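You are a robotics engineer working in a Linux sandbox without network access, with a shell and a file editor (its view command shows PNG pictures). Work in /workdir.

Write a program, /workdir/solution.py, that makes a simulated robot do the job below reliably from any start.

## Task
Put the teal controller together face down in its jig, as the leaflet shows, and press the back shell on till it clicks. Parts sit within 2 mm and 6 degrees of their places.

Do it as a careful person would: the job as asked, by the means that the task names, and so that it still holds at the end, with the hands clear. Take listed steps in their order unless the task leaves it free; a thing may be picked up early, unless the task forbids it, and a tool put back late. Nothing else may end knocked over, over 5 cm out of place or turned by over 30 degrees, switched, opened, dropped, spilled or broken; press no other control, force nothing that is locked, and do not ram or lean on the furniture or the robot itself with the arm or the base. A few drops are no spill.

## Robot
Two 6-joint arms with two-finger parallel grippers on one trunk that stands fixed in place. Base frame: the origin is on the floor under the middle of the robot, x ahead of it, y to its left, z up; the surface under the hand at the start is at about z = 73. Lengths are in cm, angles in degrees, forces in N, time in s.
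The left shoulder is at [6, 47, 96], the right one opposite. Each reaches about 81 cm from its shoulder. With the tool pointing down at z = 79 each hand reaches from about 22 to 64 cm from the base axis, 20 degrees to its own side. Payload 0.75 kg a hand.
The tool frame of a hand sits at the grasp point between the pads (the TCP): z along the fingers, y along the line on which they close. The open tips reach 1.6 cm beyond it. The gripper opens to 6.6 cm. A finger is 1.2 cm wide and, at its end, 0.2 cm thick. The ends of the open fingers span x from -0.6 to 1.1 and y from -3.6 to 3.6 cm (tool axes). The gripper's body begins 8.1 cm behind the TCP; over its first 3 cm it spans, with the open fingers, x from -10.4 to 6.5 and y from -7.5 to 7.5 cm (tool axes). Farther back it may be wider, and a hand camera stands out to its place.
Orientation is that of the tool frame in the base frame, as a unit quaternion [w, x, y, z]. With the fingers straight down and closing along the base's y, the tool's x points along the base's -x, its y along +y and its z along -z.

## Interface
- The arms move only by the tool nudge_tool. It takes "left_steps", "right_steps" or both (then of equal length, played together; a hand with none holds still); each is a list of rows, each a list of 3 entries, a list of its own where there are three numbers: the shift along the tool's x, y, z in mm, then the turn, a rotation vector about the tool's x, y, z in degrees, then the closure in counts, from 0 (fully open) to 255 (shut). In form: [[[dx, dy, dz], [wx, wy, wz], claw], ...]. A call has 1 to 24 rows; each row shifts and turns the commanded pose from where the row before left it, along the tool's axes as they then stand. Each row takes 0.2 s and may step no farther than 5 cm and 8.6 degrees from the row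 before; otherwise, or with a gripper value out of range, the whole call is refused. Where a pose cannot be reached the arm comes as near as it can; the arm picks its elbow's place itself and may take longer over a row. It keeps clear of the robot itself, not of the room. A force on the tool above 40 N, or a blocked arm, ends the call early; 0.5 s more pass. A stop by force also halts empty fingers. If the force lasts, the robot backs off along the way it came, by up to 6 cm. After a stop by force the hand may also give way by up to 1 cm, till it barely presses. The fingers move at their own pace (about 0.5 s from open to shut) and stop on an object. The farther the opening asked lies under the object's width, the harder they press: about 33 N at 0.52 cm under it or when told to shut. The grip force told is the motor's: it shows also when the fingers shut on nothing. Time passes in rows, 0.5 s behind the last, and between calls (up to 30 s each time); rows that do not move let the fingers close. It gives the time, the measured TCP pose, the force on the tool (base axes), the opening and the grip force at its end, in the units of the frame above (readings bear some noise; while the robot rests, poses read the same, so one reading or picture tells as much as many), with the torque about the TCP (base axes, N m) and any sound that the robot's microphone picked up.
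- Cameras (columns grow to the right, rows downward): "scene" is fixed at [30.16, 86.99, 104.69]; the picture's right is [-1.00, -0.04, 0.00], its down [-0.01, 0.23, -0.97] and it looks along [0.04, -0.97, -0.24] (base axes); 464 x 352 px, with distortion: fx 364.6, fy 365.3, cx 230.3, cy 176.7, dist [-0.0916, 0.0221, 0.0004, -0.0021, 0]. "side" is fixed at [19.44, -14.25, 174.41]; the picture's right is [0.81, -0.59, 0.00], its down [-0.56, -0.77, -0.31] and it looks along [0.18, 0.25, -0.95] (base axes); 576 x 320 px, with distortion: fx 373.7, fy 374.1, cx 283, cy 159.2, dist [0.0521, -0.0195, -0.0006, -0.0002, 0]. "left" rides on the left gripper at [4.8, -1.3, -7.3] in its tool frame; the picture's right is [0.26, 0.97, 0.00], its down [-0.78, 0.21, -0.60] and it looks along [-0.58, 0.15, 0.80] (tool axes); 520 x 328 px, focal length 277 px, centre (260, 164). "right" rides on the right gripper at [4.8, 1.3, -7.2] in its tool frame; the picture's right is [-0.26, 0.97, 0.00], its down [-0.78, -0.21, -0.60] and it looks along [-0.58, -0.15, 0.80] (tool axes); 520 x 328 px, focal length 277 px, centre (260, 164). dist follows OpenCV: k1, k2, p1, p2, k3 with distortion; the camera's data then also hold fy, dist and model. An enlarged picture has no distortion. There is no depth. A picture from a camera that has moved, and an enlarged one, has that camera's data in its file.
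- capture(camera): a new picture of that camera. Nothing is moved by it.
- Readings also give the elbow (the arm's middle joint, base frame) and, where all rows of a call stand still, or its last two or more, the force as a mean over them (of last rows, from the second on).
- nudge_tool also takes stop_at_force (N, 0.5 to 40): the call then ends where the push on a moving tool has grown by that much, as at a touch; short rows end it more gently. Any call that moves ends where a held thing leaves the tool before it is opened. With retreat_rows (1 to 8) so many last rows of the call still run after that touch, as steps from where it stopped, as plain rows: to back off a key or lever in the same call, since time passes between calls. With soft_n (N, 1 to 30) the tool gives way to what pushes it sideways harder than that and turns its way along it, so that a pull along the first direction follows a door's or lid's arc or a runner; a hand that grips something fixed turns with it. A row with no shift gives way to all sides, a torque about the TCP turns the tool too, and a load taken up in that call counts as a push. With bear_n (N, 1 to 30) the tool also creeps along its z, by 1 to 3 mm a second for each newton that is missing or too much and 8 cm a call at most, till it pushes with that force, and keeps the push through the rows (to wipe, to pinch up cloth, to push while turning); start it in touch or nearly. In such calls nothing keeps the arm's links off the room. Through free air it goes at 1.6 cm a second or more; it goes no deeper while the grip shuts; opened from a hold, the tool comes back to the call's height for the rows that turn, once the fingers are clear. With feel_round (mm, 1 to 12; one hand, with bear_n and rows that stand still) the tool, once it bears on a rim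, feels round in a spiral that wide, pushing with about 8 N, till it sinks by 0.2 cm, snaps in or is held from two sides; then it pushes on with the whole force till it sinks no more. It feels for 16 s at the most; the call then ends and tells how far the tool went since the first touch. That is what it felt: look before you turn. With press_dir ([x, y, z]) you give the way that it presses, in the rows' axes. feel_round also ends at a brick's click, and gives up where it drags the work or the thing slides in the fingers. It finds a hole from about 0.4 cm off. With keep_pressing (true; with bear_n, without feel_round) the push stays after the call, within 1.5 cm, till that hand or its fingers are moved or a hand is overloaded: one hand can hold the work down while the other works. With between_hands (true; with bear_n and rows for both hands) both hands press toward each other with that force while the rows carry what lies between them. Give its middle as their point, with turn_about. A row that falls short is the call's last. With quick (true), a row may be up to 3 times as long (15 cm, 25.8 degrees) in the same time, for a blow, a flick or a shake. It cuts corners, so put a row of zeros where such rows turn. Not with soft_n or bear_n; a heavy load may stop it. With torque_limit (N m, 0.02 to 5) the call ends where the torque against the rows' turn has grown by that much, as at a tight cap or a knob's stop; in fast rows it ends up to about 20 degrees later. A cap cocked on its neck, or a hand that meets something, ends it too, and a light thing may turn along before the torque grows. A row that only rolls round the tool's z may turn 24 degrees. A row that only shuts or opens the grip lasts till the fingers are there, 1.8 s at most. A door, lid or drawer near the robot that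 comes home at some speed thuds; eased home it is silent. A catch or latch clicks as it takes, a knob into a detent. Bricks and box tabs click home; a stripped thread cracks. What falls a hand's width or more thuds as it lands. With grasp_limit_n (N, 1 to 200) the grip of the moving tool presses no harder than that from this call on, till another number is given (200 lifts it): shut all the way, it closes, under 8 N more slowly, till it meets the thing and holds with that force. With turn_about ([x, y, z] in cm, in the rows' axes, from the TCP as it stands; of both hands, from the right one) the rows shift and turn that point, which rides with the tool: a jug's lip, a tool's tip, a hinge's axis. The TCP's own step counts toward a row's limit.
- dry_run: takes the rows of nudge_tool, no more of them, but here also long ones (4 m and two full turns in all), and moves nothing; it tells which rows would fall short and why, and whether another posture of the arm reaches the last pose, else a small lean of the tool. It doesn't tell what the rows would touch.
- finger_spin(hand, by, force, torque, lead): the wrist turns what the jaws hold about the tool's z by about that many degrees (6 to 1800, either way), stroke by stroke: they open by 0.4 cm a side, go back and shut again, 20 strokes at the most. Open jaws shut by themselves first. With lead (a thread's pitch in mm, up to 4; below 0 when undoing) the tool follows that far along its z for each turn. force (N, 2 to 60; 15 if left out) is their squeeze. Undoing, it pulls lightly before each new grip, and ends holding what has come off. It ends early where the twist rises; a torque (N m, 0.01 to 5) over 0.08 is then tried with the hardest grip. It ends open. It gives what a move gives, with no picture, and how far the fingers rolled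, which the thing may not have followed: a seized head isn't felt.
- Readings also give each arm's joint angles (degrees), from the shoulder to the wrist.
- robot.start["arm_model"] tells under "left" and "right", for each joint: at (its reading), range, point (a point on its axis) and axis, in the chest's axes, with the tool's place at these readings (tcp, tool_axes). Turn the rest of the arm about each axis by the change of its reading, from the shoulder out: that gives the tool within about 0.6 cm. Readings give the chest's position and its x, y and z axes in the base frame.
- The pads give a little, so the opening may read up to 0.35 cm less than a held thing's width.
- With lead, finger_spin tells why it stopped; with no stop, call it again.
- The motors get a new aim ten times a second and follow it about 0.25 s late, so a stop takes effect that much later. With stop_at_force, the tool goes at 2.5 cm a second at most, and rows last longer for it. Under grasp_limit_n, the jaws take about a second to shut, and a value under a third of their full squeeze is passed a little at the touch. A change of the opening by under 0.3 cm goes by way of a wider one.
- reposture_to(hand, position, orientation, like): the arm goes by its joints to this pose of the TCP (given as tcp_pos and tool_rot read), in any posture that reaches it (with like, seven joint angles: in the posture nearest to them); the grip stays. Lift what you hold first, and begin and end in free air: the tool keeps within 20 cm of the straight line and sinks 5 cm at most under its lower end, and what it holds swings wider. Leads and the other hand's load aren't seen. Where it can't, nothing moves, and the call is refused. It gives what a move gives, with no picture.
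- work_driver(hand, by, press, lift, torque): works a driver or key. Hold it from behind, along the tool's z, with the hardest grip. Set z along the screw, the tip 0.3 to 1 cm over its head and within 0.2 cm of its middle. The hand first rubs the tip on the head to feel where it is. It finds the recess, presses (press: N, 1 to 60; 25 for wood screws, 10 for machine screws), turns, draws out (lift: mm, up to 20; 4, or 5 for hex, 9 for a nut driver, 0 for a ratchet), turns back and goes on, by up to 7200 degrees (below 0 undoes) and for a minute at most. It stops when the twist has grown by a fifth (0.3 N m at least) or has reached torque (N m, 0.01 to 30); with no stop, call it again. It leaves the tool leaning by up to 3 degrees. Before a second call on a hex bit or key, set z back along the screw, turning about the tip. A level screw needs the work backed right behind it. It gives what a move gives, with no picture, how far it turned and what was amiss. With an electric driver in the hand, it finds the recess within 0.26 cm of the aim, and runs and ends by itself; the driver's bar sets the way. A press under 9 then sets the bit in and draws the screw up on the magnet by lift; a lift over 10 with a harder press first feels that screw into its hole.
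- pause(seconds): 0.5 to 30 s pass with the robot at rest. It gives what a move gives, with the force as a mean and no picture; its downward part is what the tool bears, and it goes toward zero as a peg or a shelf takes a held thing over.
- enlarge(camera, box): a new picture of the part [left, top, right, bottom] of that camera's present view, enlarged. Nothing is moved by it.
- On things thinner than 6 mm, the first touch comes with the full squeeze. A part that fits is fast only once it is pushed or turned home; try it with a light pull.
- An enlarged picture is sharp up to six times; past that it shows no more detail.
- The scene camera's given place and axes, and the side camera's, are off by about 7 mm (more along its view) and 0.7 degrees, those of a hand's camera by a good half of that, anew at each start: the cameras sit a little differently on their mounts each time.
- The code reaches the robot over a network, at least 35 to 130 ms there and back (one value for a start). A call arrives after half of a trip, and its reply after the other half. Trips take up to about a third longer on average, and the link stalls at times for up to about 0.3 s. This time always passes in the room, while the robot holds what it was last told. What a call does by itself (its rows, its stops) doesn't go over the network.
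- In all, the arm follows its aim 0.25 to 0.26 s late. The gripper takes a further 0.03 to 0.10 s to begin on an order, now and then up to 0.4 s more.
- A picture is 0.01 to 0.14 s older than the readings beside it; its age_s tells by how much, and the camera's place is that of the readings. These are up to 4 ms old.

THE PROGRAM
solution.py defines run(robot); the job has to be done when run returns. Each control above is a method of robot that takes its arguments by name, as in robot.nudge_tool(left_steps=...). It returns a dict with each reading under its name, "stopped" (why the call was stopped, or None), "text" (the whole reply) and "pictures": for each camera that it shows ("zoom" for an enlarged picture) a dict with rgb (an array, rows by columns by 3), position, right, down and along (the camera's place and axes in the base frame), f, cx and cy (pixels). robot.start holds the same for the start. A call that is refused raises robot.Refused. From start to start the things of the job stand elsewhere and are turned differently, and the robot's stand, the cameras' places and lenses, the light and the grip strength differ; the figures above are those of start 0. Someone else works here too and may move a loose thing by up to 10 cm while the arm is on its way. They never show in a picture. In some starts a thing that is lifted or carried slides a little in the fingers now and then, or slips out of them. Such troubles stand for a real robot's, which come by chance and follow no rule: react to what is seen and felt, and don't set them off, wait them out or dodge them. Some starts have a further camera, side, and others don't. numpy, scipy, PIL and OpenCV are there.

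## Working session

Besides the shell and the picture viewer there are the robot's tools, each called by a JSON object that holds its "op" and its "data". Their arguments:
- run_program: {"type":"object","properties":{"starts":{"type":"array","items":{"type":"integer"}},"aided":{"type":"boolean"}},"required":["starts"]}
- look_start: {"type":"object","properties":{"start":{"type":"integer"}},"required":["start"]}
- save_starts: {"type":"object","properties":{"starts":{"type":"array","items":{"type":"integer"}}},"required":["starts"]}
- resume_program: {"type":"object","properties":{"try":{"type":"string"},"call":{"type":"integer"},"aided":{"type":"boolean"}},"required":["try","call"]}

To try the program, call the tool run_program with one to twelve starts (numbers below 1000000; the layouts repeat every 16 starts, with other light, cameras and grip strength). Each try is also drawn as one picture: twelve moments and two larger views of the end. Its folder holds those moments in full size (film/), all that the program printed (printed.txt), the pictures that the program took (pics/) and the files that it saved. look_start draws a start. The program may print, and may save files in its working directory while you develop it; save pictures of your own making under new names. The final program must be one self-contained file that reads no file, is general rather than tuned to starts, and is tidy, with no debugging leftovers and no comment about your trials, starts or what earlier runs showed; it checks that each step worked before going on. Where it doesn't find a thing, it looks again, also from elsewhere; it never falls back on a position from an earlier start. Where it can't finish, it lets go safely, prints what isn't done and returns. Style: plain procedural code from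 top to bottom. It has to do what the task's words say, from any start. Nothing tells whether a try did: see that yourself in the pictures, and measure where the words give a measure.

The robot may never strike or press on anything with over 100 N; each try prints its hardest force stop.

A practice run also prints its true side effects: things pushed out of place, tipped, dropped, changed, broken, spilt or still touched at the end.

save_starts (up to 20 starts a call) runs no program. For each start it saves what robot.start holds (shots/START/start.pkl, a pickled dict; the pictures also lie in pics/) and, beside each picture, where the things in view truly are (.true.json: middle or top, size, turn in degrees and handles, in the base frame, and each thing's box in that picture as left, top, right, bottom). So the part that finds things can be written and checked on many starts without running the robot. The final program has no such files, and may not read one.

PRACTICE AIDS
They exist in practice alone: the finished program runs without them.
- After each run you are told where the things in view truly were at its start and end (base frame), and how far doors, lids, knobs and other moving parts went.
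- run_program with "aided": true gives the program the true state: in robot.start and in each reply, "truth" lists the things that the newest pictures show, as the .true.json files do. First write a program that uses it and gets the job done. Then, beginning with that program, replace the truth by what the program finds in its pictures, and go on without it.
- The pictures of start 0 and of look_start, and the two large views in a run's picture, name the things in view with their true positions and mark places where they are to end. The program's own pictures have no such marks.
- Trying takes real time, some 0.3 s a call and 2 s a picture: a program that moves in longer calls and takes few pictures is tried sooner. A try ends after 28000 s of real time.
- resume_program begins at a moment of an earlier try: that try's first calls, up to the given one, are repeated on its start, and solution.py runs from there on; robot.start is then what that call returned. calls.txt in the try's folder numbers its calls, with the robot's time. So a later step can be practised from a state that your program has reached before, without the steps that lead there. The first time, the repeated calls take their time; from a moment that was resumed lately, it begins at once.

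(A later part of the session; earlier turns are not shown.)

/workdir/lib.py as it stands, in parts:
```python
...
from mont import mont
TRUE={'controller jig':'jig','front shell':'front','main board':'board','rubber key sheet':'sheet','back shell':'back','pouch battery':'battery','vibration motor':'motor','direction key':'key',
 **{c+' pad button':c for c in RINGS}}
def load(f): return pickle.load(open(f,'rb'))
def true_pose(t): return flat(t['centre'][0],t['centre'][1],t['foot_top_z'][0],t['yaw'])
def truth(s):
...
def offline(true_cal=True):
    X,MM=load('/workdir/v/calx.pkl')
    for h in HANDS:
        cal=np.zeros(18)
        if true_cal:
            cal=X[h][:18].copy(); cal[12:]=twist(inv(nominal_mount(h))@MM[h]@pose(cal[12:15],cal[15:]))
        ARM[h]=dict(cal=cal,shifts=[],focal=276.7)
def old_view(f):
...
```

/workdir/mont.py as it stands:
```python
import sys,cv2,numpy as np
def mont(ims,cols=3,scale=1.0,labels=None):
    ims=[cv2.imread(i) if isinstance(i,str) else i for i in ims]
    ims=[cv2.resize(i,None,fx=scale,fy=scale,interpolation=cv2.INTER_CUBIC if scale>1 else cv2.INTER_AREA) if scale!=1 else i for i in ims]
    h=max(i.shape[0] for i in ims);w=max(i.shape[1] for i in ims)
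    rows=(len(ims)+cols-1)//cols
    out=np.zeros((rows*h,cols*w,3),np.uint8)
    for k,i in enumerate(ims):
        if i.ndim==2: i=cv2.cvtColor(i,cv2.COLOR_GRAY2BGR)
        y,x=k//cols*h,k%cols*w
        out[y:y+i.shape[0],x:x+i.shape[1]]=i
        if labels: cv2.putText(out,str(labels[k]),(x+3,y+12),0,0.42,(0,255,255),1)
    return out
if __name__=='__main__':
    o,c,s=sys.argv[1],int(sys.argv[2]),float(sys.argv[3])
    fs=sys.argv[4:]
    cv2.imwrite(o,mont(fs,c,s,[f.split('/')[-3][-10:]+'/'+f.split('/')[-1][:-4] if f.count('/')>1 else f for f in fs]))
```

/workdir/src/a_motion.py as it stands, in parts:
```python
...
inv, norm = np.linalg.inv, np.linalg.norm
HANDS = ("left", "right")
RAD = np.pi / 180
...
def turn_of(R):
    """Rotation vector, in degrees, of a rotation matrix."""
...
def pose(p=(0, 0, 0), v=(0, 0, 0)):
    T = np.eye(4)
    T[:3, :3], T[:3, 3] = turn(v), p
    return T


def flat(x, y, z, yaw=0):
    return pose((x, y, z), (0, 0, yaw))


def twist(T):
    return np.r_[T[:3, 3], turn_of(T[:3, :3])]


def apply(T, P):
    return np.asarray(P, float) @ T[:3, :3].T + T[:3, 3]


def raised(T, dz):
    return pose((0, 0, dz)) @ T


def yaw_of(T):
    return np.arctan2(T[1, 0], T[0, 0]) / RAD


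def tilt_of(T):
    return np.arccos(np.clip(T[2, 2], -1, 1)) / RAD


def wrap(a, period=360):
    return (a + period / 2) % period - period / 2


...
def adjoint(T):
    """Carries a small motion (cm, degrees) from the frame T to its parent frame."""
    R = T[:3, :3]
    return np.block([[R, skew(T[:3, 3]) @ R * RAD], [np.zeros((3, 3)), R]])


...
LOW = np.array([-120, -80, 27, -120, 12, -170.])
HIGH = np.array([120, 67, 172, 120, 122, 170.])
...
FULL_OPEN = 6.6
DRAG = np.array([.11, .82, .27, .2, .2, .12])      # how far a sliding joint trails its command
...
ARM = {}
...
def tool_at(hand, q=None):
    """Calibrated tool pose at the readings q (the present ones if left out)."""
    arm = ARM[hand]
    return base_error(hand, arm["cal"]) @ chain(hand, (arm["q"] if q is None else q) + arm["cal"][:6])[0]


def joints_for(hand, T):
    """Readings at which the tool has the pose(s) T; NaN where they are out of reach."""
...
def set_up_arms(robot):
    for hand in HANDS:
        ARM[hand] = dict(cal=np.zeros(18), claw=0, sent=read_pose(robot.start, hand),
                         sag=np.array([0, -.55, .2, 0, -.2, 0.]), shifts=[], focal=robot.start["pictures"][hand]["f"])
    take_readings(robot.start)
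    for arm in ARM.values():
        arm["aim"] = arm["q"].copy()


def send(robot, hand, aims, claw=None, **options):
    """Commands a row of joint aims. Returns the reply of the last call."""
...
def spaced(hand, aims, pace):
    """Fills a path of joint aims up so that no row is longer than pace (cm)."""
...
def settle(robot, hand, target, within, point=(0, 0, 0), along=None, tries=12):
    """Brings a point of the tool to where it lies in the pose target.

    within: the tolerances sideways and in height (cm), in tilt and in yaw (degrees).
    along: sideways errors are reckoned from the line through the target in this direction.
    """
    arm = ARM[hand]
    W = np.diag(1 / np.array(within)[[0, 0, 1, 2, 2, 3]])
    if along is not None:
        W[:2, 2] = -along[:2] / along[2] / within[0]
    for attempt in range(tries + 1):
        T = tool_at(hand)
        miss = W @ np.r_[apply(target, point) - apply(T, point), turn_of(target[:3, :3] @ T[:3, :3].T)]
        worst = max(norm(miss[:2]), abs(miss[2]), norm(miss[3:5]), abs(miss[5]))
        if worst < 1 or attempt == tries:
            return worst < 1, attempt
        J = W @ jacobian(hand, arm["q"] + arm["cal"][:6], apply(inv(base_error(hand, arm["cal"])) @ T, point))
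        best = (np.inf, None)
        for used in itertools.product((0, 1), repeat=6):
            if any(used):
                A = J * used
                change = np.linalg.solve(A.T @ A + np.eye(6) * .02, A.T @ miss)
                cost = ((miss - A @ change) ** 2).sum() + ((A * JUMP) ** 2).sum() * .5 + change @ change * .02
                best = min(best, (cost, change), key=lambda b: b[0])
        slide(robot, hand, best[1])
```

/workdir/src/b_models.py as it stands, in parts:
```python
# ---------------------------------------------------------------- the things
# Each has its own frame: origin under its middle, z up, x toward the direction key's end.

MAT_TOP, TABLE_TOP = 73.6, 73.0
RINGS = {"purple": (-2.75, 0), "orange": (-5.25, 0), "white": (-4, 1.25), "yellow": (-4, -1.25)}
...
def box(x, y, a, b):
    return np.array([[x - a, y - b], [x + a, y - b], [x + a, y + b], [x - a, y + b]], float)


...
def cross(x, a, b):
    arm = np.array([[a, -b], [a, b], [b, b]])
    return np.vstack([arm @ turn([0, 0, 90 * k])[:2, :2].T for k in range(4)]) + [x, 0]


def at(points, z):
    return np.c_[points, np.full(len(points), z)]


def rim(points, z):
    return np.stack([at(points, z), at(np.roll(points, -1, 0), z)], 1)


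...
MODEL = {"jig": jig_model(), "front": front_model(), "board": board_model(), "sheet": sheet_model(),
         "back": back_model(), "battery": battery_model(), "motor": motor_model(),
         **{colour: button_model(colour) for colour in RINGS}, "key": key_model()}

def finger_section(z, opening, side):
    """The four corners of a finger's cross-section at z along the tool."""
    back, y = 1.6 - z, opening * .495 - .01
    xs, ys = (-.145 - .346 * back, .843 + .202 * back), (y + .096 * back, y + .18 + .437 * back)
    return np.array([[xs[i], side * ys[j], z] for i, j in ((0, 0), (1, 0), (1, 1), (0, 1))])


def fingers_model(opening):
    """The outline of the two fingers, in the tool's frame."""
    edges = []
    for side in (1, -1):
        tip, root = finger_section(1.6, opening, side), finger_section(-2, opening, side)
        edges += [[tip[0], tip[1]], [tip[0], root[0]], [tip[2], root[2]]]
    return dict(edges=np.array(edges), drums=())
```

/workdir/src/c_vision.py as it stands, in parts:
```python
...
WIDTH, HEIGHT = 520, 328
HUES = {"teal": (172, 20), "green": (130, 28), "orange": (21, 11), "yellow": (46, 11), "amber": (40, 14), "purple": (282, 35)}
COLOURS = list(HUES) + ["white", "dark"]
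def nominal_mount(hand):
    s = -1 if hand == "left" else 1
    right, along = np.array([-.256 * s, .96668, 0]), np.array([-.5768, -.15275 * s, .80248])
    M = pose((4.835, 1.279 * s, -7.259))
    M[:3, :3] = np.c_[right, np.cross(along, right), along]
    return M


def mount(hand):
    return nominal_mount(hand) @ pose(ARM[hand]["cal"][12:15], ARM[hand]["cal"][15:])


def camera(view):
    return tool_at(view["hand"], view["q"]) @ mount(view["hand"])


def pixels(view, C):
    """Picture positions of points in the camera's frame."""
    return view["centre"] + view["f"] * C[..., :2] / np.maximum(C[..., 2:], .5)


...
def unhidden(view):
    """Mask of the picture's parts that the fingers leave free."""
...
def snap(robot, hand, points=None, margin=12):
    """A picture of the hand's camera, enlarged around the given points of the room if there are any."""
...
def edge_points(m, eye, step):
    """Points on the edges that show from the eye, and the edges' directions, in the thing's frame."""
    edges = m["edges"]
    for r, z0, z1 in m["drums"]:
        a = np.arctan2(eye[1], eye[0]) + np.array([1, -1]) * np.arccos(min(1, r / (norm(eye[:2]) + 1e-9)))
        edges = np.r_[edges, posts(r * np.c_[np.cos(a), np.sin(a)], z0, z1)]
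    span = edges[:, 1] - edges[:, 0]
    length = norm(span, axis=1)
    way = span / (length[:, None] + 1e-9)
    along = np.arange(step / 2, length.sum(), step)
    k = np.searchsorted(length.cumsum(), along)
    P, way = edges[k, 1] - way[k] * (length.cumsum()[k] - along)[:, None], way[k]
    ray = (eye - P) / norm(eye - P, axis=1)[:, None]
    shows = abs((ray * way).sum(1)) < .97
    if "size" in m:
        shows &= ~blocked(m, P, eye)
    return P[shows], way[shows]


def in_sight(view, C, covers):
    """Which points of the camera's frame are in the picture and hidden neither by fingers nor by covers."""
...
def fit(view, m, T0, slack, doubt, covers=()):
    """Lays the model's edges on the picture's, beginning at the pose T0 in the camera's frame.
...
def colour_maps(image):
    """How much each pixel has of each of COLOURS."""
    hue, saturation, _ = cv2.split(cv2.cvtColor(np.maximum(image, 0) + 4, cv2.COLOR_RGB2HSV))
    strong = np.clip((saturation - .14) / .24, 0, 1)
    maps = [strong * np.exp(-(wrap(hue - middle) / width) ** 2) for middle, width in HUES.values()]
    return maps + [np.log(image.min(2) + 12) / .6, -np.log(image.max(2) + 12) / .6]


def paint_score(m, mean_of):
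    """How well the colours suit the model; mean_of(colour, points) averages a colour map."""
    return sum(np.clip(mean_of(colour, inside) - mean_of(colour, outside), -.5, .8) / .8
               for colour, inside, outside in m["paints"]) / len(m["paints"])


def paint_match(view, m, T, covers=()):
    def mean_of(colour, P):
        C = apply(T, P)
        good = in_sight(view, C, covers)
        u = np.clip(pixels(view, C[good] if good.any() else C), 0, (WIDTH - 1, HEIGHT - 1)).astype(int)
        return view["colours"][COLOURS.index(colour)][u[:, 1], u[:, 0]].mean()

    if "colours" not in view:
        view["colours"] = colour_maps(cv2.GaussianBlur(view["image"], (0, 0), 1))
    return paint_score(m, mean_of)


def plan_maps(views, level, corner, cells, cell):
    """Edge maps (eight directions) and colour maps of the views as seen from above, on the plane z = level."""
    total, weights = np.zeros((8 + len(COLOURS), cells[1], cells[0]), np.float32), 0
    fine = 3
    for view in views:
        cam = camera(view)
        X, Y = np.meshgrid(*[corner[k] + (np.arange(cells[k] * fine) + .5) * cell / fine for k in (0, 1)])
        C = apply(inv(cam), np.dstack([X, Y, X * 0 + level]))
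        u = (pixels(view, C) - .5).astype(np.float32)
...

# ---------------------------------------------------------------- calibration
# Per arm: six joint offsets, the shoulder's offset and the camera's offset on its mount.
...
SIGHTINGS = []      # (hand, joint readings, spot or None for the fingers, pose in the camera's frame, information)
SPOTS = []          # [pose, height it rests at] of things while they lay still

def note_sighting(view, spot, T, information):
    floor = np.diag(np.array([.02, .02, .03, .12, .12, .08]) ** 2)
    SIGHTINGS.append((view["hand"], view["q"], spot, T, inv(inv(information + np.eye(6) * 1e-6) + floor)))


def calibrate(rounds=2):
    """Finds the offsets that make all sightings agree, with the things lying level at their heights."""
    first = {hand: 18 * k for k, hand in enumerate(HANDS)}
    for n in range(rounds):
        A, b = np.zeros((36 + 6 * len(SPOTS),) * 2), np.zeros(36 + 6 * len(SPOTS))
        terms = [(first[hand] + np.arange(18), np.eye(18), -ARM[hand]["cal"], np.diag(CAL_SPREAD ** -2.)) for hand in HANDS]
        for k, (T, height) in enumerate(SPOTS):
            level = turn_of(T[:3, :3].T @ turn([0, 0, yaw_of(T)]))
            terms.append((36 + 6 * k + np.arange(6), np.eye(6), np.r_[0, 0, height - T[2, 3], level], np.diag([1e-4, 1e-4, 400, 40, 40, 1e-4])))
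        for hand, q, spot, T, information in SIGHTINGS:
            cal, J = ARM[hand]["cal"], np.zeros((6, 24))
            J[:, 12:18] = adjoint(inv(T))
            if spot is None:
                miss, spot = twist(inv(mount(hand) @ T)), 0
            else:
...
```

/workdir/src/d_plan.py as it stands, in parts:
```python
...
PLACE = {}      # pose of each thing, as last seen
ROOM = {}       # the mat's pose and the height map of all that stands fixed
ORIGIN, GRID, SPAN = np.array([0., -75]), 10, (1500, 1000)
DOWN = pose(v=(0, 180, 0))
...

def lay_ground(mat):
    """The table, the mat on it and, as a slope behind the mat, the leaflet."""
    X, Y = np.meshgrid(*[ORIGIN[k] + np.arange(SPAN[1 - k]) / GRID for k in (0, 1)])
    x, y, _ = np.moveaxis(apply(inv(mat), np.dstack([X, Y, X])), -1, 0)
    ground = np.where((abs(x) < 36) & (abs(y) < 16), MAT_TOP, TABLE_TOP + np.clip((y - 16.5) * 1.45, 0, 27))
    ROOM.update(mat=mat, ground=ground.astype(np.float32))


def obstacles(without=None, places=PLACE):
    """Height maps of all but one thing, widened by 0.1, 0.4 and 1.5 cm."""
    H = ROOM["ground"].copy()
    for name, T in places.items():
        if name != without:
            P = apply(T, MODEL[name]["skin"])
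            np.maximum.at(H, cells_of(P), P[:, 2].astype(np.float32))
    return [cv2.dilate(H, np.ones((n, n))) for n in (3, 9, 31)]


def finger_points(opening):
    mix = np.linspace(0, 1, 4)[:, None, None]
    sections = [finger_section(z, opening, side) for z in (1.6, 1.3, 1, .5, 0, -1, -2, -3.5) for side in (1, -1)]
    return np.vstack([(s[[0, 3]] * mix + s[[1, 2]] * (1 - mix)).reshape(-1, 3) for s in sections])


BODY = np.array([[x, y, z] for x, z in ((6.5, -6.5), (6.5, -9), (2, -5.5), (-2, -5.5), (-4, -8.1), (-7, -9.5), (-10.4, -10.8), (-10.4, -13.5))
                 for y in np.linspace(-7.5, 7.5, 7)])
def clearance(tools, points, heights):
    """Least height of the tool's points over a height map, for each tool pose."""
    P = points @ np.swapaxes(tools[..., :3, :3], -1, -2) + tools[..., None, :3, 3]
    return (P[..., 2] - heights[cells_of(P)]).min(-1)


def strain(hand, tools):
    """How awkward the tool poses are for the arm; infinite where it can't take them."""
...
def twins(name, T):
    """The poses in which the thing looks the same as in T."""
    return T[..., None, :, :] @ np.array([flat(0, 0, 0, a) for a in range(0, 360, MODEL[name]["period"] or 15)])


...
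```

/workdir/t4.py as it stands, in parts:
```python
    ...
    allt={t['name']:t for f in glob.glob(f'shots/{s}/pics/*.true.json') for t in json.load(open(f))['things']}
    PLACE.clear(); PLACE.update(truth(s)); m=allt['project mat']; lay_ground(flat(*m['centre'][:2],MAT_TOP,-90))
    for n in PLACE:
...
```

View /workdir/v/a.png

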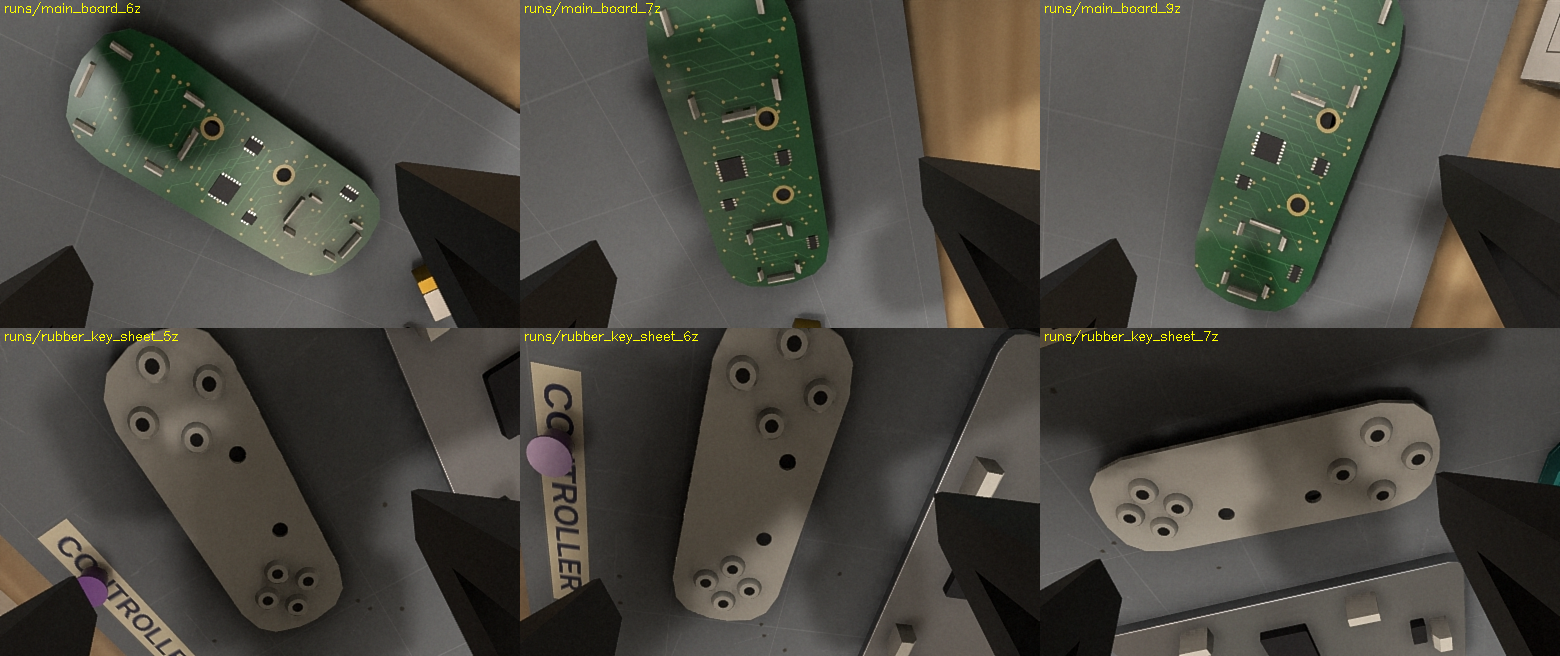

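```bash
cd /workdir; cat > t6.py <<'E'
from lib import *
offline(False)
X,Y=np.meshgrid(np.arange(20,80,.25),np.arange(-56,64,.25)); P=np.dstack([X,Y,X*0+74])
res=np.zeros(X.shape); cnt=res.copy()
ST=((30,14,18),(31,34,10),(40,34,-2),(42,14,4),(47,14,-12),(50,32,-14))
for h,s in zip(HANDS,(1,-1)):
    for x,y,lean in ST:
        T=flat(x,s*y,98,s*12)@DOWN@pose(v=(0,lean,0)); q=joints_for(h,T); print(h,q.round(0),strain(h,T))
        v=dict(hand=h,q=q,opening=6.6,f=277,centre=np.array([260,164])); v['free']=unhidden(v)
        C=apply(inv(camera(v)),P); ok=in_sight(v,C.reshape(-1,3),()).reshape(X.shape)
        r=277/C[...,2]*np.sqrt((camera(v)[2,3]-74)/norm(C,axis=2))
        res=np.maximum(res,ok*r); cnt+=ok
a=cv2.applyColorMap(np.clip(res*20,0,255).astype('u1'),cv2.COLORMAP_JET); b=cv2.applyColorMap(np.clip(cnt*40,0,255).astype('u1'),cv2.COLORMAP_JET)
for im in (a,b): cv2.rectangle(im,(28,36),(196,444),(255,255,255))
cv2.imwrite('v/a.png',mont([a,b],2,1.3))
E
python3 t6.py
```

```text
left [47. 17. 85. 15. 88. 57.] 0.0
left [ 23.  -7. 114.   6.  81.  34.] 0.0
left [ 22.   2. 103.  -1.  73.  34.] 0.0
left [41. 29. 64.  3. 90. 53.] 0.0
left [ 43.  30.  63. -10.  80.  56.] 0.0
left [22. 14. 88. -9. 67. 37.] 0.0
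right [47. 17. 85. 15. 88. 57.] 0.0
right [ 23.  -7. 114.   6.  81.  34.] 0.0
right [ 22.   2. 103.  -1.  73.  34.] 0.0
right [41. 29. 64.  3. 90. 53.] 0.0
right [ 43.  30.  63. -10.  80.  56.] 0.0
right [22. 14. 88. -9. 67. 37.] 0.0
```

View /workdir/v/a.png

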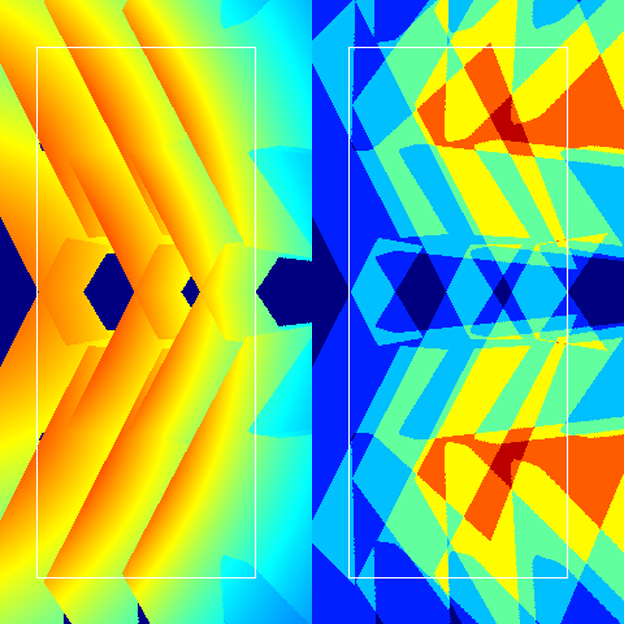

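```bash
cd /workdir; sed -i 's/^ST=.*/ST=((29,6,17),(32,32,14),(39,4,4),(42,32,2),(45,7,-12),(50,30,-14))/; s/flat(x,s\*y,98,s\*12)/flat(x,s*y,98,-s*15)/' t6.py; python3 t6.py | head -6
```

```text
left [ 56.  33.  59.  11. 101.  42.] 0.0
left [ 28.   0. 107.   3.  87.  12.] 0.0
left [ 52.  46.  33.   2. 104.  37.] 3.2328056364365185
left [22.  9. 94.  0. 79.  7.] 0.0
left [48. 36. 53. -7. 81. 33.] 0.0
left [22. 14. 88. -2. 64.  7.] 0.0
```

View /workdir/v/a.png

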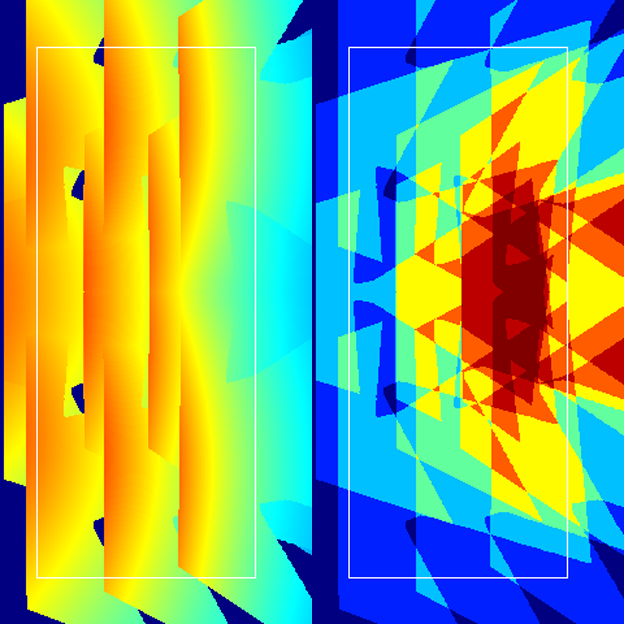

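```bash
cd /workdir; python3 - <<'E'
s=open('src/c_vision.py').read()
a=s.index('def plan_maps('); b=s.index('# ---------------------------------------------------------------- calibration')
s=s[:a]+'''def top_view(views, middle, span, cell):
    """Edge maps (eight directions) and colour maps of the views as seen from above.

    They lie on the level plane through middle and reach span (x, y) from it.
    """
    half = np.ceil(np.array(span) / cell).astype(int)
    corner, level, fine = middle[:2] - (half + .5) * cell, middle[2], 3
    total = np.zeros((8 + len(COLOURS), *(2 * half[::-1] + 1)), np.float32)
    weights = np.zeros_like(total[0])

    def project(view, first, last, fine):
        X, Y = np.meshgrid(*[corner[k] + (np.arange(first[k] * fine, last[k] * fine) + .5) * cell / fine for k in (0, 1)])
        C = apply(inv(camera(view)), np.dstack([X, Y, X * 0 + level]))
        u = (pixels(view, C) - .5).astype(np.float32)
        steep = (camera(view)[2, 3] - level) / norm(C, axis=2)
        return u, (cv2.remap(view["free"], u, None, cv2.INTER_NEAREST) * (C[..., 2] > 1) * (steep > .3)).astype(np.float32), steep

    for view in views:
        _, free, steep = project(view, (0, 0), 2 * half + 1, 1)
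        weight = (free * steep ** 10).astype(np.float32)
        j, i, w, h = cv2.boundingRect((weight > weight.max() * (.03 if len(views) > 1 else 0)).astype(np.uint8))
        if w == 0:
            continue
        blur = .4 * view["f"] * cell / fine * steep[free > 0].max() / (camera(view)[2, 3] - level)
        u, free, _ = project(view, (j, i), (j + w, i + h), fine)
        top = cv2.remap(cv2.GaussianBlur(view["image"], (0, 0), max(blur, .5)) * ARM[view["hand"]]["balance"],
                        u, None, cv2.INTER_LINEAR, borderMode=cv2.BORDER_REPLICATE)
        sharp = cv2.GaussianBlur(top, (0, 0), .7) - .8 * cv2.GaussianBlur(top, (0, 0), 3)
        gx, gy = (cv2.Sobel(sharp, -1, *d) / (8 * (top.mean(2, keepdims=True) + 20)) for d in ((1, 0), (0, 1)))
        xx, yy, xy = (gx * gx).sum(2), (gy * gy).sum(2), (gx * gy).sum(2)
        maps = []
        for a in np.arange(8, dtype=np.float32) * np.pi / 4:
            energy = np.maximum((xx - yy) * np.cos(a) + 2 * xy * np.sin(a) - .4 * (xx + yy), 0)
            maps.append(2 * cv2.dilate(energy / (energy + .025 ** 2) * free, None))
        part = np.s_[..., i:i + h, j:j + w]
        total[part] += [cv2.resize(M, (w, h), interpolation=cv2.INTER_AREA) * weight[part] for M in maps + colour_maps(top)]
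        weights[part] += weight[part]
    total /= weights + np.float32(1e-12)
    for k, M in enumerate(total):
        if k < 8:
            M[:] = cv2.GaussianBlur(M, (0, 0), .7) - cv2.GaussianBlur(M, (0, 0), 5)
        elif weights.any():
            M[weights == 0] = np.median(M[weights > 0])
    eye = camera(views[0])[:3, 3] if len(views) == 1 else np.r_[middle[:2], 900]
    return dict(maps=total, corner=corner, level=level, cell=cell, eye=eye)


def scan(top, m, guesses, reach, taken=(), keep=1):
    """Slides each guessed pose by up to reach (x, y) over a top view. Returns the best (score, pose) pairs.

    taken: (name, pose) of things on whose ground it isn't looked for.
    """
    M, cell, eye = top["maps"], top["cell"], top["eye"]
    steps = np.ceil(np.array(reach) / cell).astype(int)

    def on_plane(Q):
        return (eye + (Q - eye) * (top["level"] - eye[2]) / (Q[:, 2:] - eye[2]))[:, :2]

    def mean_over(channels, Q):
        first = np.clip(((on_plane(Q) - top["corner"]) / cell).astype(int) - steps, 0, M.shape[:0:-1] - 2 * steps - 1)
        return sum(M[k, i:i + 2 * steps[1] + 1, j:j + 2 * steps[0] + 1] for k, (j, i) in zip(channels, first)) / max(len(Q), 1)

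    shifts = np.dstack(np.meshgrid(*[np.arange(-s, s + 1) * cell for s in steps]))
    best, which = np.full(shifts.shape[:2], -9.), np.zeros(shifts.shape[:2], int)
    for n, T in enumerate(guesses):
        P, way = edge_points(m, apply(inv(T), eye), max(cell * .7, norm(np.diff(m["edges"], axis=1), axis=2).sum() / 220))
        d = on_plane(apply(T, P + way * .01)) - on_plane(apply(T, P))
        score = mean_over(np.round(np.arctan2(d[:, 0], -d[:, 1]) / np.pi * 8).astype(int) % 8, apply(T, P))
        score = .65 * score + .35 * paint_score(m, lambda c, Q: mean_over([8 + COLOURS.index(c)] * len(Q), apply(T, Q)))
        which[score > best], best = n, np.maximum(score, best)
    for name, T in taken:
        local = apply(inv(T), np.dstack([guesses[0][:2, 3] + shifts, np.full(best.shape, T[2, 3])]))
        best[(abs(local[..., :2]) < MODEL[name]["size"][:2] + .3).all(2)] = -9
    found = []
    for _ in range(keep):
        i, j = np.unravel_index(best.argmax(), best.shape)
        if best[i, j] > 0:
            found.append((best[i, j], pose((*shifts[i, j], 0)) @ guesses[which[i, j]]))
        best[norm(shifts - shifts[i, j], axis=2) < m["size"][1]] = -9
    return found


'''+s[b:]
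s=s.replace('''if "size" in m:''','''if "high" in m:''')
s=s.replace('''colour_maps(cv2.GaussianBlur(view["image"], (0, 0), 1))''','''colour_maps(cv2.GaussianBlur(view["image"], (0, 0), 1) * ARM[view["hand"]]["balance"])''')
s=s.replace('''"purple": (282, 35)}''','''"purple": (282, 35),
        "wood": (33, 18)}''')
open('src/c_vision.py','w').write(s)
s=open('src/a_motion.py').read()
s=s.replace('''shifts=[], focal=robot.start["pictures"][hand]["f"])''','''shifts=[], focal=robot.start["pictures"][hand]["f"],
                         balance=np.ones(3, np.float32))''')
s=s.replace('return worst < 1, attempt','return worst < 1')
open('src/a_motion.py','w').write(s)
s=open('src/b_models.py').read()
s=s.replace('''

def finger_section(''','''MAT = dict(size=np.array([36, 16, 0]), edges=rim(box(0, 0, 36, 16), 0), drums=(),
           paints=[("wood", at(np.r_[box(0, 0, 37.2, 12), box(0, 0, 37.2, 4), box(0, 0, 33, 17.2), box(0, 0, 25, 17.2)], 0),
                    at(np.r_[box(0, 0, 34.8, 12), box(0, 0, 34.8, 4), box(0, 0, 33, 14.8), box(0, 0, 25, 14.8)], 0))])


def finger_section(''')
open('src/b_models.py','w').write(s)
s=open('src/d_plan.py').read()
a=s.index('def lay_ground('); b=s.index('def obstacles(')
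s=s[:a]+'''def lay_ground(mat, leaflet=(-60, 60)):
    """The table, the mat on it and, as a slope behind the mat between two of its x, the leaflet."""
    X, Y = np.meshgrid(*[ORIGIN[k] + np.arange(SPAN[1 - k]) / GRID for k in (0, 1)])
    x, y, _ = np.moveaxis(apply(inv(mat), np.dstack([X, Y, X])), -1, 0)
    slope = np.clip((y - 16.5) * 1.45, 0, 27) * ((x > leaflet[0]) & (x < leaflet[1]) | (y > 22))
    ROOM.update(mat=mat, ground=np.where((abs(x) < 36) & (abs(y) < 16), MAT_TOP, TABLE_TOP + slope).astype(np.float32))


'''+s[b:]
s+='''

# ---------------------------------------------------------------- moving

def follow(robot, hand, path, pace=3.0, claw=None, **options):
    """Runs along a path of joint readings, each joint commanded ahead by its friction."""
    arm = ARM[hand]
    way = np.tanh(np.diff([arm["q"], *path], axis=0) / .1)
    aims = np.array([arm["q"], *path]) + arm["sag"] + np.r_[way[:1], way] * DRAG
    return send(robot, hand, spaced(hand, aims, pace), claw, **options)


def line(hand, start, end):
    """Joint readings along the straight way between two tool poses, as far as it can be reached."""
    shift, spin = end[:3, 3] - start[:3, 3], turn_of(end[:3, :3] @ start[:3, :3].T)
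    count = int(norm(shift) / 2) + 1
    poses = [pose(start[:3, 3] + shift * k / count, spin * k / count) @ pose(v=turn_of(start[:3, :3])) for k in range(1, count + 1)]
    return [q for q in joints_for(hand, np.array(poses)) if q[2] > LOW[2] - 5]


def lift(robot, hand, height, pace=1.0):
    now = tool_at(hand)
    return follow(robot, hand, line(hand, now, raised(now, height)) or [ARM[hand]["q"] - [0, height, 0, 0, 0, 0]], pace)


def travel(robot, hand, target, load=np.zeros((0, 3)), claw=None):
    """Goes to a tool pose in free air, as low as is safe. load: points of a held thing."""
    now, heights = tool_at(hand), obstacles()[2]
    points, ways = np.r_[finger_points(FULL_OPEN), BODY, load], []
    for rise in (0, 2, 4, 7, 11, 16):
        ends = np.array([raised(now, rise), raised(target, rise)])
        a, b = joints_for(hand, ends)
        if rise == 0 or min(a[2], b[2]) > LOW[2]:
            shares = np.linspace(0, 1, int(abs(b - a).max() / 4) + 2)
            plain = a + shares[:, None] * (b - a)
            tools = np.array([tool_at(hand, q) for q in plain])
            tools[:, 2, 3] = np.interp(shares, (0, 1), ends[:, 2, 3])
            level = joints_for(hand, tools)
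            middle = np.where((level > LOW).all(1, keepdims=True) & (level < HIGH).all(1, keepdims=True), level, plain)
            room = clearance(np.array([tool_at(hand, q) for q in middle]), points, heights).min()
            path = line(hand, now, ends[0]) + list(middle[1:]) + line(hand, ends[1], target) if rise else list(middle[1:])
            ways.append((min(room, 1.2), -rise, path))
            if room > 1.2:
                break
    return follow(robot, hand, max(ways, key=lambda way: way[:2])[2], 3.0, claw)


def set_fingers(robot, hand, opening, **options):
    return send(robot, hand, [ARM[hand]["aim"]], claw_for(opening), **options)


def claw_for(opening):
    return int(np.clip(round(255 * (1 - opening / FULL_OPEN)), 0, 255))


def park(robot, hand):
    spot = flat(28, 40 if hand == "left" else -40, 100) @ DOWN
    if norm(tool_at(hand)[:3, 3] - spot[:3, 3]) > 5:
        travel(robot, hand, spot)


def make_room(robot, hand):
    park(robot, HANDS[hand == "left"])


def viewpoints(hand, point, distances, slants, margin=2.5):
    """Tool poses from which the point shows clear of the fingers, with their joint readings and their strain."""
    sight = mount(hand)[:3, :3] @ [0, -.28, .96]
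    upright = pose(v=np.cross(sight, [0, 0, 1]) / norm(sight[:2]) * np.arccos(sight[2]) / RAD) @ pose(-mount(hand)[:3, 3])
    rolls = np.array([DOWN @ flat(0, 0, 0, roll) @ upright for roll in range(0, 360, 30)])
    eyes = np.array([flat(*point, azimuth) @ pose(v=(0, slant, 0)) @ pose((0, 0, distance))
                     for azimuth in range(0, 360, 24) for slant in slants for distance in distances])
    tools = (eyes[:, None] @ rolls).reshape(-1, 4, 4)
    tools = tools[strain(hand, tools) < 3]
    tools = tools[clearance(tools, np.r_[finger_points(FULL_OPEN), BODY], obstacles()[2]) > margin]
    return tools, joints_for(hand, tools), strain(hand, tools)
'''
open('src/d_plan.py','w').write(s)
E
sed -i 's/ARM\[h\]=dict(cal=cal,shifts=\[\],focal=276.7)/ARM[h]=dict(cal=cal,shifts=[],focal=276.7,balance=np.ones(3,"f4"))/' lib.py
cat > src/e_find.py <<'E'

# ---------------------------------------------------------------- finding things

STATIONS = ((28, 8, 19), (31, 32, 16), (34, 21, 10), (41, 33, 4), (39, 8, 5), (45, 8, -10), (50, 30, -12))
LANDMARKS = ("jig", "front", "board", "sheet")
FIELD = np.array([48, 0, 74.5])


def corners(name, T, margin=0):
    a, b, height = MODEL[name]["size"]
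    return apply(T, np.r_[at(box(0, 0, a + margin, b + margin), 0), at(box(0, 0, a + margin, b + margin), height)])


def centre(name, T):
    return apply(T, [0, 0, MODEL[name]["size"][2] / 2])


def turned(name, T, by=180, step=None):
    """The pose T turned about the upright through the thing's middle, by up to so many degrees either way."""
    m, c = MODEL[name], centre(name, T)
    by = min(by, (m["period"] if tilt_of(T) % 170 < 10 else 360) / 2)
    angles = np.linspace(-by, by, 2 * int(np.ceil(by / (step or min(15, 30 / m["size"][0])))) + 1)
    return [pose(c, (0, 0, a)) @ pose(-c) @ T for a in angles]


def recognise(view, name, hypotheses, reach, covers=(), keep=1):
    """Looks for the thing in a view. hypotheses: (guessed poses, slack of the fit, handicap).

    Returns what was found, the best first: dicts of quality, pose and the details of the fit.
    """
    m, cam = MODEL[name], camera(view)
    cell = .16 if m["size"][0] > 3 or reach > 4 else .08
    middle = apply(hypotheses[0][0][0], [0, 0, m["face"]])
    top, found = top_view([view], middle, [reach + norm(m["size"]) + 1.5] * 2, cell), []
    for guesses, slack, handicap in hypotheses:
        for _, guess in scan(top, m, guesses, (reach, reach), keep=keep):
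            T = fit(view, m, inv(cam) @ guess, slack, cell * 1.5, covers)[0]
            T, seen, share, information = fit(view, m, T, slack, .06, covers)
            paint = paint_match(view, m, T, covers)
            quality = seen + .15 * min(paint, .6) - handicap - max(.45 - share, 0)
            found.append(dict(quality=quality, pose=cam @ T, seen=seen, paint=paint, share=share, information=information))
    return sorted(found, key=lambda f: -f["quality"])


def glance(robot, hand, name, hypotheses, reach, covers=(), least=.72):
    """Takes a close picture of where the thing is thought to be. Returns what was found there, or None."""
    guesses = hypotheses[0][0]
    view = snap(robot, hand, corners(name, guesses[len(guesses) // 2], reach * .7))
    cam = camera(view)
    found = recognise(view, name, hypotheses, reach, [(other, inv(cam) @ T) for other, T in covers])
    if found and found[0]["quality"] > least and found[0]["paint"] > 0:
        return dict(found[0], view=view)


def stations(robot, hand):
    """Takes the hand over its half of the table, halting at each station."""
    make_room(robot, hand)
    s = 1 if hand == "left" else -1
    for x, y, lean in STATIONS:
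        travel(robot, hand, flat(x, s * y, 98, -s * 15) @ DOWN @ pose(v=(0, lean, 0)), claw=0)
        yield snap(robot, hand)


def fit_mount(hand, views):
    """Finds how the camera sits from the fingers, which alone stay dark in all views."""
    view = dict(views[0], image=np.max([v["image"] for v in views], 0), free=np.ones((HEIGHT, WIDTH), np.uint8))
    m, slack = fingers_model(np.median([v["opening"] for v in views])), [.5, .5, .5, .5, .5, .5]
    fits = [fit(view, m, pose(shift) @ inv(nominal_mount(hand)), slack, .2)
            for shift in itertools.product((-.6, -.2, .2, .6), (-.6, -.2, .2, .6), (-.4, .4))]
    T, _, _, information = max(fits, key=lambda f: f[1])
    note_sighting(view, None, T, information)


def find_mat(views):
    """Lays the ground from the views and balances their colours on the mat's grey."""
    top = top_view(views, FIELD - [0, 0, 1.2], (38, 66), .4)
    mat = scan(top, MAT, [flat(FIELD[0], 0, MAT_TOP, yaw) for yaw in np.arange(-100, -79, 1.5)], (14, 24))[0][1]
    xs = np.arange(-45, 45, .5)
    j, i = ((apply(mat, [[x, y, 0] for x in xs for y in (19, 20, 21)])[:, :2] - top["corner"]) / top["cell"]).astype(int).T
    wood = top["maps"][8 + COLOURS.index("wood")][np.clip(i, 0, 330), np.clip(j, 0, 190)].reshape(-1, 3).mean(1)
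    width = 84
    first = np.convolve(wood, np.ones(width), "valid").argmin()
    lay_ground(mat, (xs[first] - 2, xs[first + width - 1] + 2))
    P = apply(mat, [[x, y, 0] for x in range(-32, 33, 2) for y in range(-12, 13, 2)])
    for hand in {view["hand"] for view in views}:
        greys = []
        for view in [v for v in views if v["hand"] == hand]:
            C = apply(inv(camera(view)), P)
            j, i = pixels(view, C[in_sight(view, C, ())]).astype(int).T
            greys += list(view["image"][i, j] + 1)
        tint = np.median(greys / np.mean(greys, 1, keepdims=True), 0)
        ARM[hand]["balance"] = (1 / tint).astype(np.float32)


def sight_jig(robot, hand, count=6):
    """Looks at the jig from postures that differ as much as they can, calibrating after each."""
    make_room(robot, hand)
    visited, slack = [], [2, 2, 2, 4, 4, 5]
    for _ in range(count + 3):
        tools, q, cost = viewpoints(hand, centre("jig", PLACE["jig"]), (24, 30, 40, 50), (5, 20, 35, 50), 6)
        far = norm(tools[:, :3, 3] - PLACE["jig"][:3, 3], axis=1)
        cost = cost + far / 5 + abs((tools[:, :3, 0] @ PLACE["jig"][:3, 0])) * 2
        if visited:
            cost -= np.min([norm((q - v) * [2, 1, 1, 1, 1.5, .4], axis=1) for v in visited], 0) / 12
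        else:
            cost += norm(q - ARM[hand]["q"], axis=1) / 40
        travel(robot, hand, tools[cost.argmin()])
        visited.append(ARM[hand]["q"])
        known = sum(s[0] == hand and s[2] is not None for s in SIGHTINGS)
        found = None
        for reach, spin in ((2.5, 8), (12, 90))[known < 1:]:
            found = found or glance(robot, hand, "jig", [(turned("jig", PLACE["jig"], spin), slack, 0)], reach, least=.62)
        if found:
            note_landmark("jig", found)
            calibrate(3)
            PLACE["jig"] = SPOTS[SIGHTINGS[-1][2]][0]
            if known + 1 == count:
                return True
    return False


def note_landmark(name, found):
    """Notes a sighting; the thing gets a new spot if it isn't where it was seen before."""
    view, T = found["view"], found["pose"]
    known = sum(s[0] == view["hand"] and s[2] is not None for s in SIGHTINGS)
    earlier = [k for k, spot in enumerate(SPOTS) if spot[2] == name]
    if earlier:
        T = min(twins(name, T), key=lambda twin: norm(twist(inv(SPOTS[earlier[-1]][0]) @ twin)))
    if not earlier or norm((T - SPOTS[earlier[-1]][0])[:2, 3]) > max(1, 9 / (1 + known) ** 1.5):
        SPOTS.append([T, MAT_TOP + .9 * (name in ("sheet", "board")), name])
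        earlier = [len(SPOTS) - 1]
    change = adjoint(inv(found["pose"]) @ T)
    note_sighting(view, earlier[-1], inv(camera(view)) @ T, change.T @ found["information"] @ change)


def survey(robot):
    """Calibrates both arms and finds where everything lies."""
    lay_ground(flat(43, 0, MAT_TOP, -90))
    views = []
    for hand in HANDS:
        views += stations(robot, hand)
        fit_mount(hand, views[-len(STATIONS):])
    calibrate()
    find_mat(views)
    guesses = turned("jig", flat(*FIELD[:2], MAT_TOP, -90), step=5)
    PLACE["jig"] = max((f for hand in HANDS for f in scan(top_view([v for v in views if v["hand"] == hand], FIELD, (32, 50), .3),
                                                          MODEL["jig"], guesses, (20, 38))), key=lambda f: f[0])[1]
    first = PLACE["jig"]
    if not all([sight_jig(robot, hand) for hand in HANDS[::-1]]):
        return False
    find_mat(views)
    middle = np.r_[ROOM["mat"][:2, 3], FIELD[2]]
    top, taken = top_view(views, middle, (29, 49), .2), []
    for name, m in MODEL.items():
        guess = flat(*middle[:2], MAT_TOP + .9 * (name in ("sheet", "board")), -90)
        found = scan(top, m, turned(name, guess), (19.5, 39.5), taken)
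        if found:
            taken.append((name, found[0][1]))
            PLACE.setdefault(name, found[0][1])
    return True
E
cat > harness.py <<'E'
# development harness: exec'd after the sources, logs to files
import pickle,time,traceback,os
LOG=open('log.txt','w',buffering=1)
STATE=dict(t=0,n=0,truth={},calls=0,views=[])
TRUE={'controller jig':'jig','front shell':'front','main board':'board','rubber key sheet':'sheet','back shell':'back','pouch battery':'battery','vibration motor':'motor','direction key':'key',
 **{c+' pad button':c for c in RINGS}}
np.set_printoptions(precision=2,suppress=True,linewidth=200)
def log(*a): print('%6.1f c%d'%(STATE['t'],STATE['calls']),*a,file=LOG)
class Spy:
    def __init__(s,r): s.r=r; s.start=r.start; s.Refused=r.Refused; s.see(r.start)
    def see(s,d):
        STATE['t']=d.get('time_s',STATE['t'])
        for t in d.get('truth') or []: STATE['truth'][TRUE.get(t['name'],t['name'])]=t
    def __getattr__(s,k):
        f=getattr(s.r,k)
        def g(**kw):
            d=f(**kw); s.see(d); STATE['calls']+=1
            if d.get('stopped'): log('STOPPED',d['stopped'])
            for key in d:
                if 'sound' in key or 'heard' in key: log('SOUND',key,d[key])
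            STATE['last']=d
            return d
        return g
def draw(view,items):
    im=(255*(np.clip(view['image'],0,255)/255)**.7).astype('u1')[...,::-1].copy()
    for m,T,col in items:
        m=MODEL[m] if isinstance(m,str) else m
        P,_=edge_points(m,inv(T)[:3,3],max(4*norm(T[:3,3])/view['f'],.02))
        for u in pixels(view,apply(T,P)):
            if 0<=u[0]<im.shape[1] and 0<=u[1]<im.shape[0]: im[int(u[1]),int(u[0])]=col
    return im
def slim(v): return {**{k:x for k,x in v.items() if k not in('colours','image','free')},'image':v['image'].astype('u1')}
def true_err(name,T):
    t=STATE['truth'].get(name)
    if not t: return ''
    return 'err %s yaw %.1f tilt(true) %s'%(centre(name,T)[:2]-t['centre'][:2],wrap(yaw_of(T)-t['yaw'],MODEL[name]['period'] or 1e-9),t['tilt'])+' z %.2f'%(T[2,3]-t['foot_top_z'][0])
os.makedirs('o',exist_ok=True)
_recognise=recognise
def recognise(view,name,hypotheses,reach,covers=(),**kw):
    t=time.time(); f=_recognise(view,name,hypotheses,reach,covers,**kw); n=STATE['n']=STATE['n']+1
    im=draw(view,[(name,inv(camera(view))@x['pose'],(0,255,255)) for x in f[:1]])
    cv2.putText(im,'%d %s %.2f'%(n,name,f[0]['quality'] if f else 0),(3,322),0,.5,(0,255,0),1); cv2.imwrite('o/%03d.jpg'%n,im)
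    pickle.dump(dict(view=slim(view),name=name,hyp=hypotheses,reach=reach,covers=covers,kw=kw,cal={h:ARM[h]['cal'] for h in HANDS},bal={h:ARM[h]['balance'] for h in HANDS},found=f,truth=STATE['truth'].get(name)),open('o/%03d.pkl'%n,'wb'))
    if f: x=f[0]; log('see#%d'%n,name,view['hand'][0],'r%.1f q %.2f seen %.2f paint %.2f share %.2f next %.2f'%(reach,x['quality'],x['seen'],x['paint'],x['share'],f[1]['quality'] if len(f)>1 else 0),x['pose'][:3,3],'yaw %.1f tilt %.1f'%(yaw_of(x['pose']),tilt_of(x['pose'])),true_err(name,x['pose']),'%.1fs'%(time.time()-t))
    else: log('see#%d'%n,name,'nothing')
    return f
_find_mat=find_mat
def find_mat(views):
    t=time.time(); _find_mat(views)
    pickle.dump(dict(views=[slim(v) for v in views],cal={h:ARM[h]['cal'] for h in HANDS},sightings=SIGHTINGS,spots=SPOTS,truth=STATE['truth']),open('survey.pkl','wb'))
    log('mat',ROOM['mat'][:2,3],yaw_of(ROOM['mat']),STATE['truth'].get('project mat',{}).get('centre'),[ARM[h]['balance'] for h in HANDS],'%.1fs'%(time.time()-t))
_survey=survey
def survey(robot):
    r=_survey(robot)
    for h in HANDS: log('cal',h,ARM[h]['cal'])
    for n,T in PLACE.items(): log('found',n,T[:3,3],'%.0f'%yaw_of(T),true_err(n,T))
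    return r
E
cat > solution.py <<'E'
import glob
for _f in sorted(glob.glob('/workdir/src/[a-y]_*.py'))+['/workdir/harness.py']: exec(compile(open(_f).read(),_f,'exec'))
def run(robot):
    robot=Spy(robot); set_up_arms(robot); t=time.time()
    print(survey(robot), STATE['t'], STATE['calls'], time.time()-t)
E
python3 -c "
from lib import *
offline(False); lay_ground(flat(43,0,MAT_TOP,-90))
t=time.time(); T,q,c=viewpoints('right',[58,23,74],(24,30,40,50),(5,20,35,50),6); print(len(T),time.time()-t)
v=dict(hand='right',q=q[5],f=277,centre=np.array([260,164])); print(pixels(v,apply(inv(camera(v)),[58,23,74])))
"
```

```text
88 0.0184478759765625
[260.          83.20613148]
```

```bash
cd /workdir; sed -i 's/for k, (T, height) in enumerate(SPOTS):/for k, (T, height, _) in enumerate(SPOTS):/; s/# \[pose, height it rests at\] of things/# [pose, height it rests at, name] of things/' src/c_vision.py
```

```text
(no output)
```

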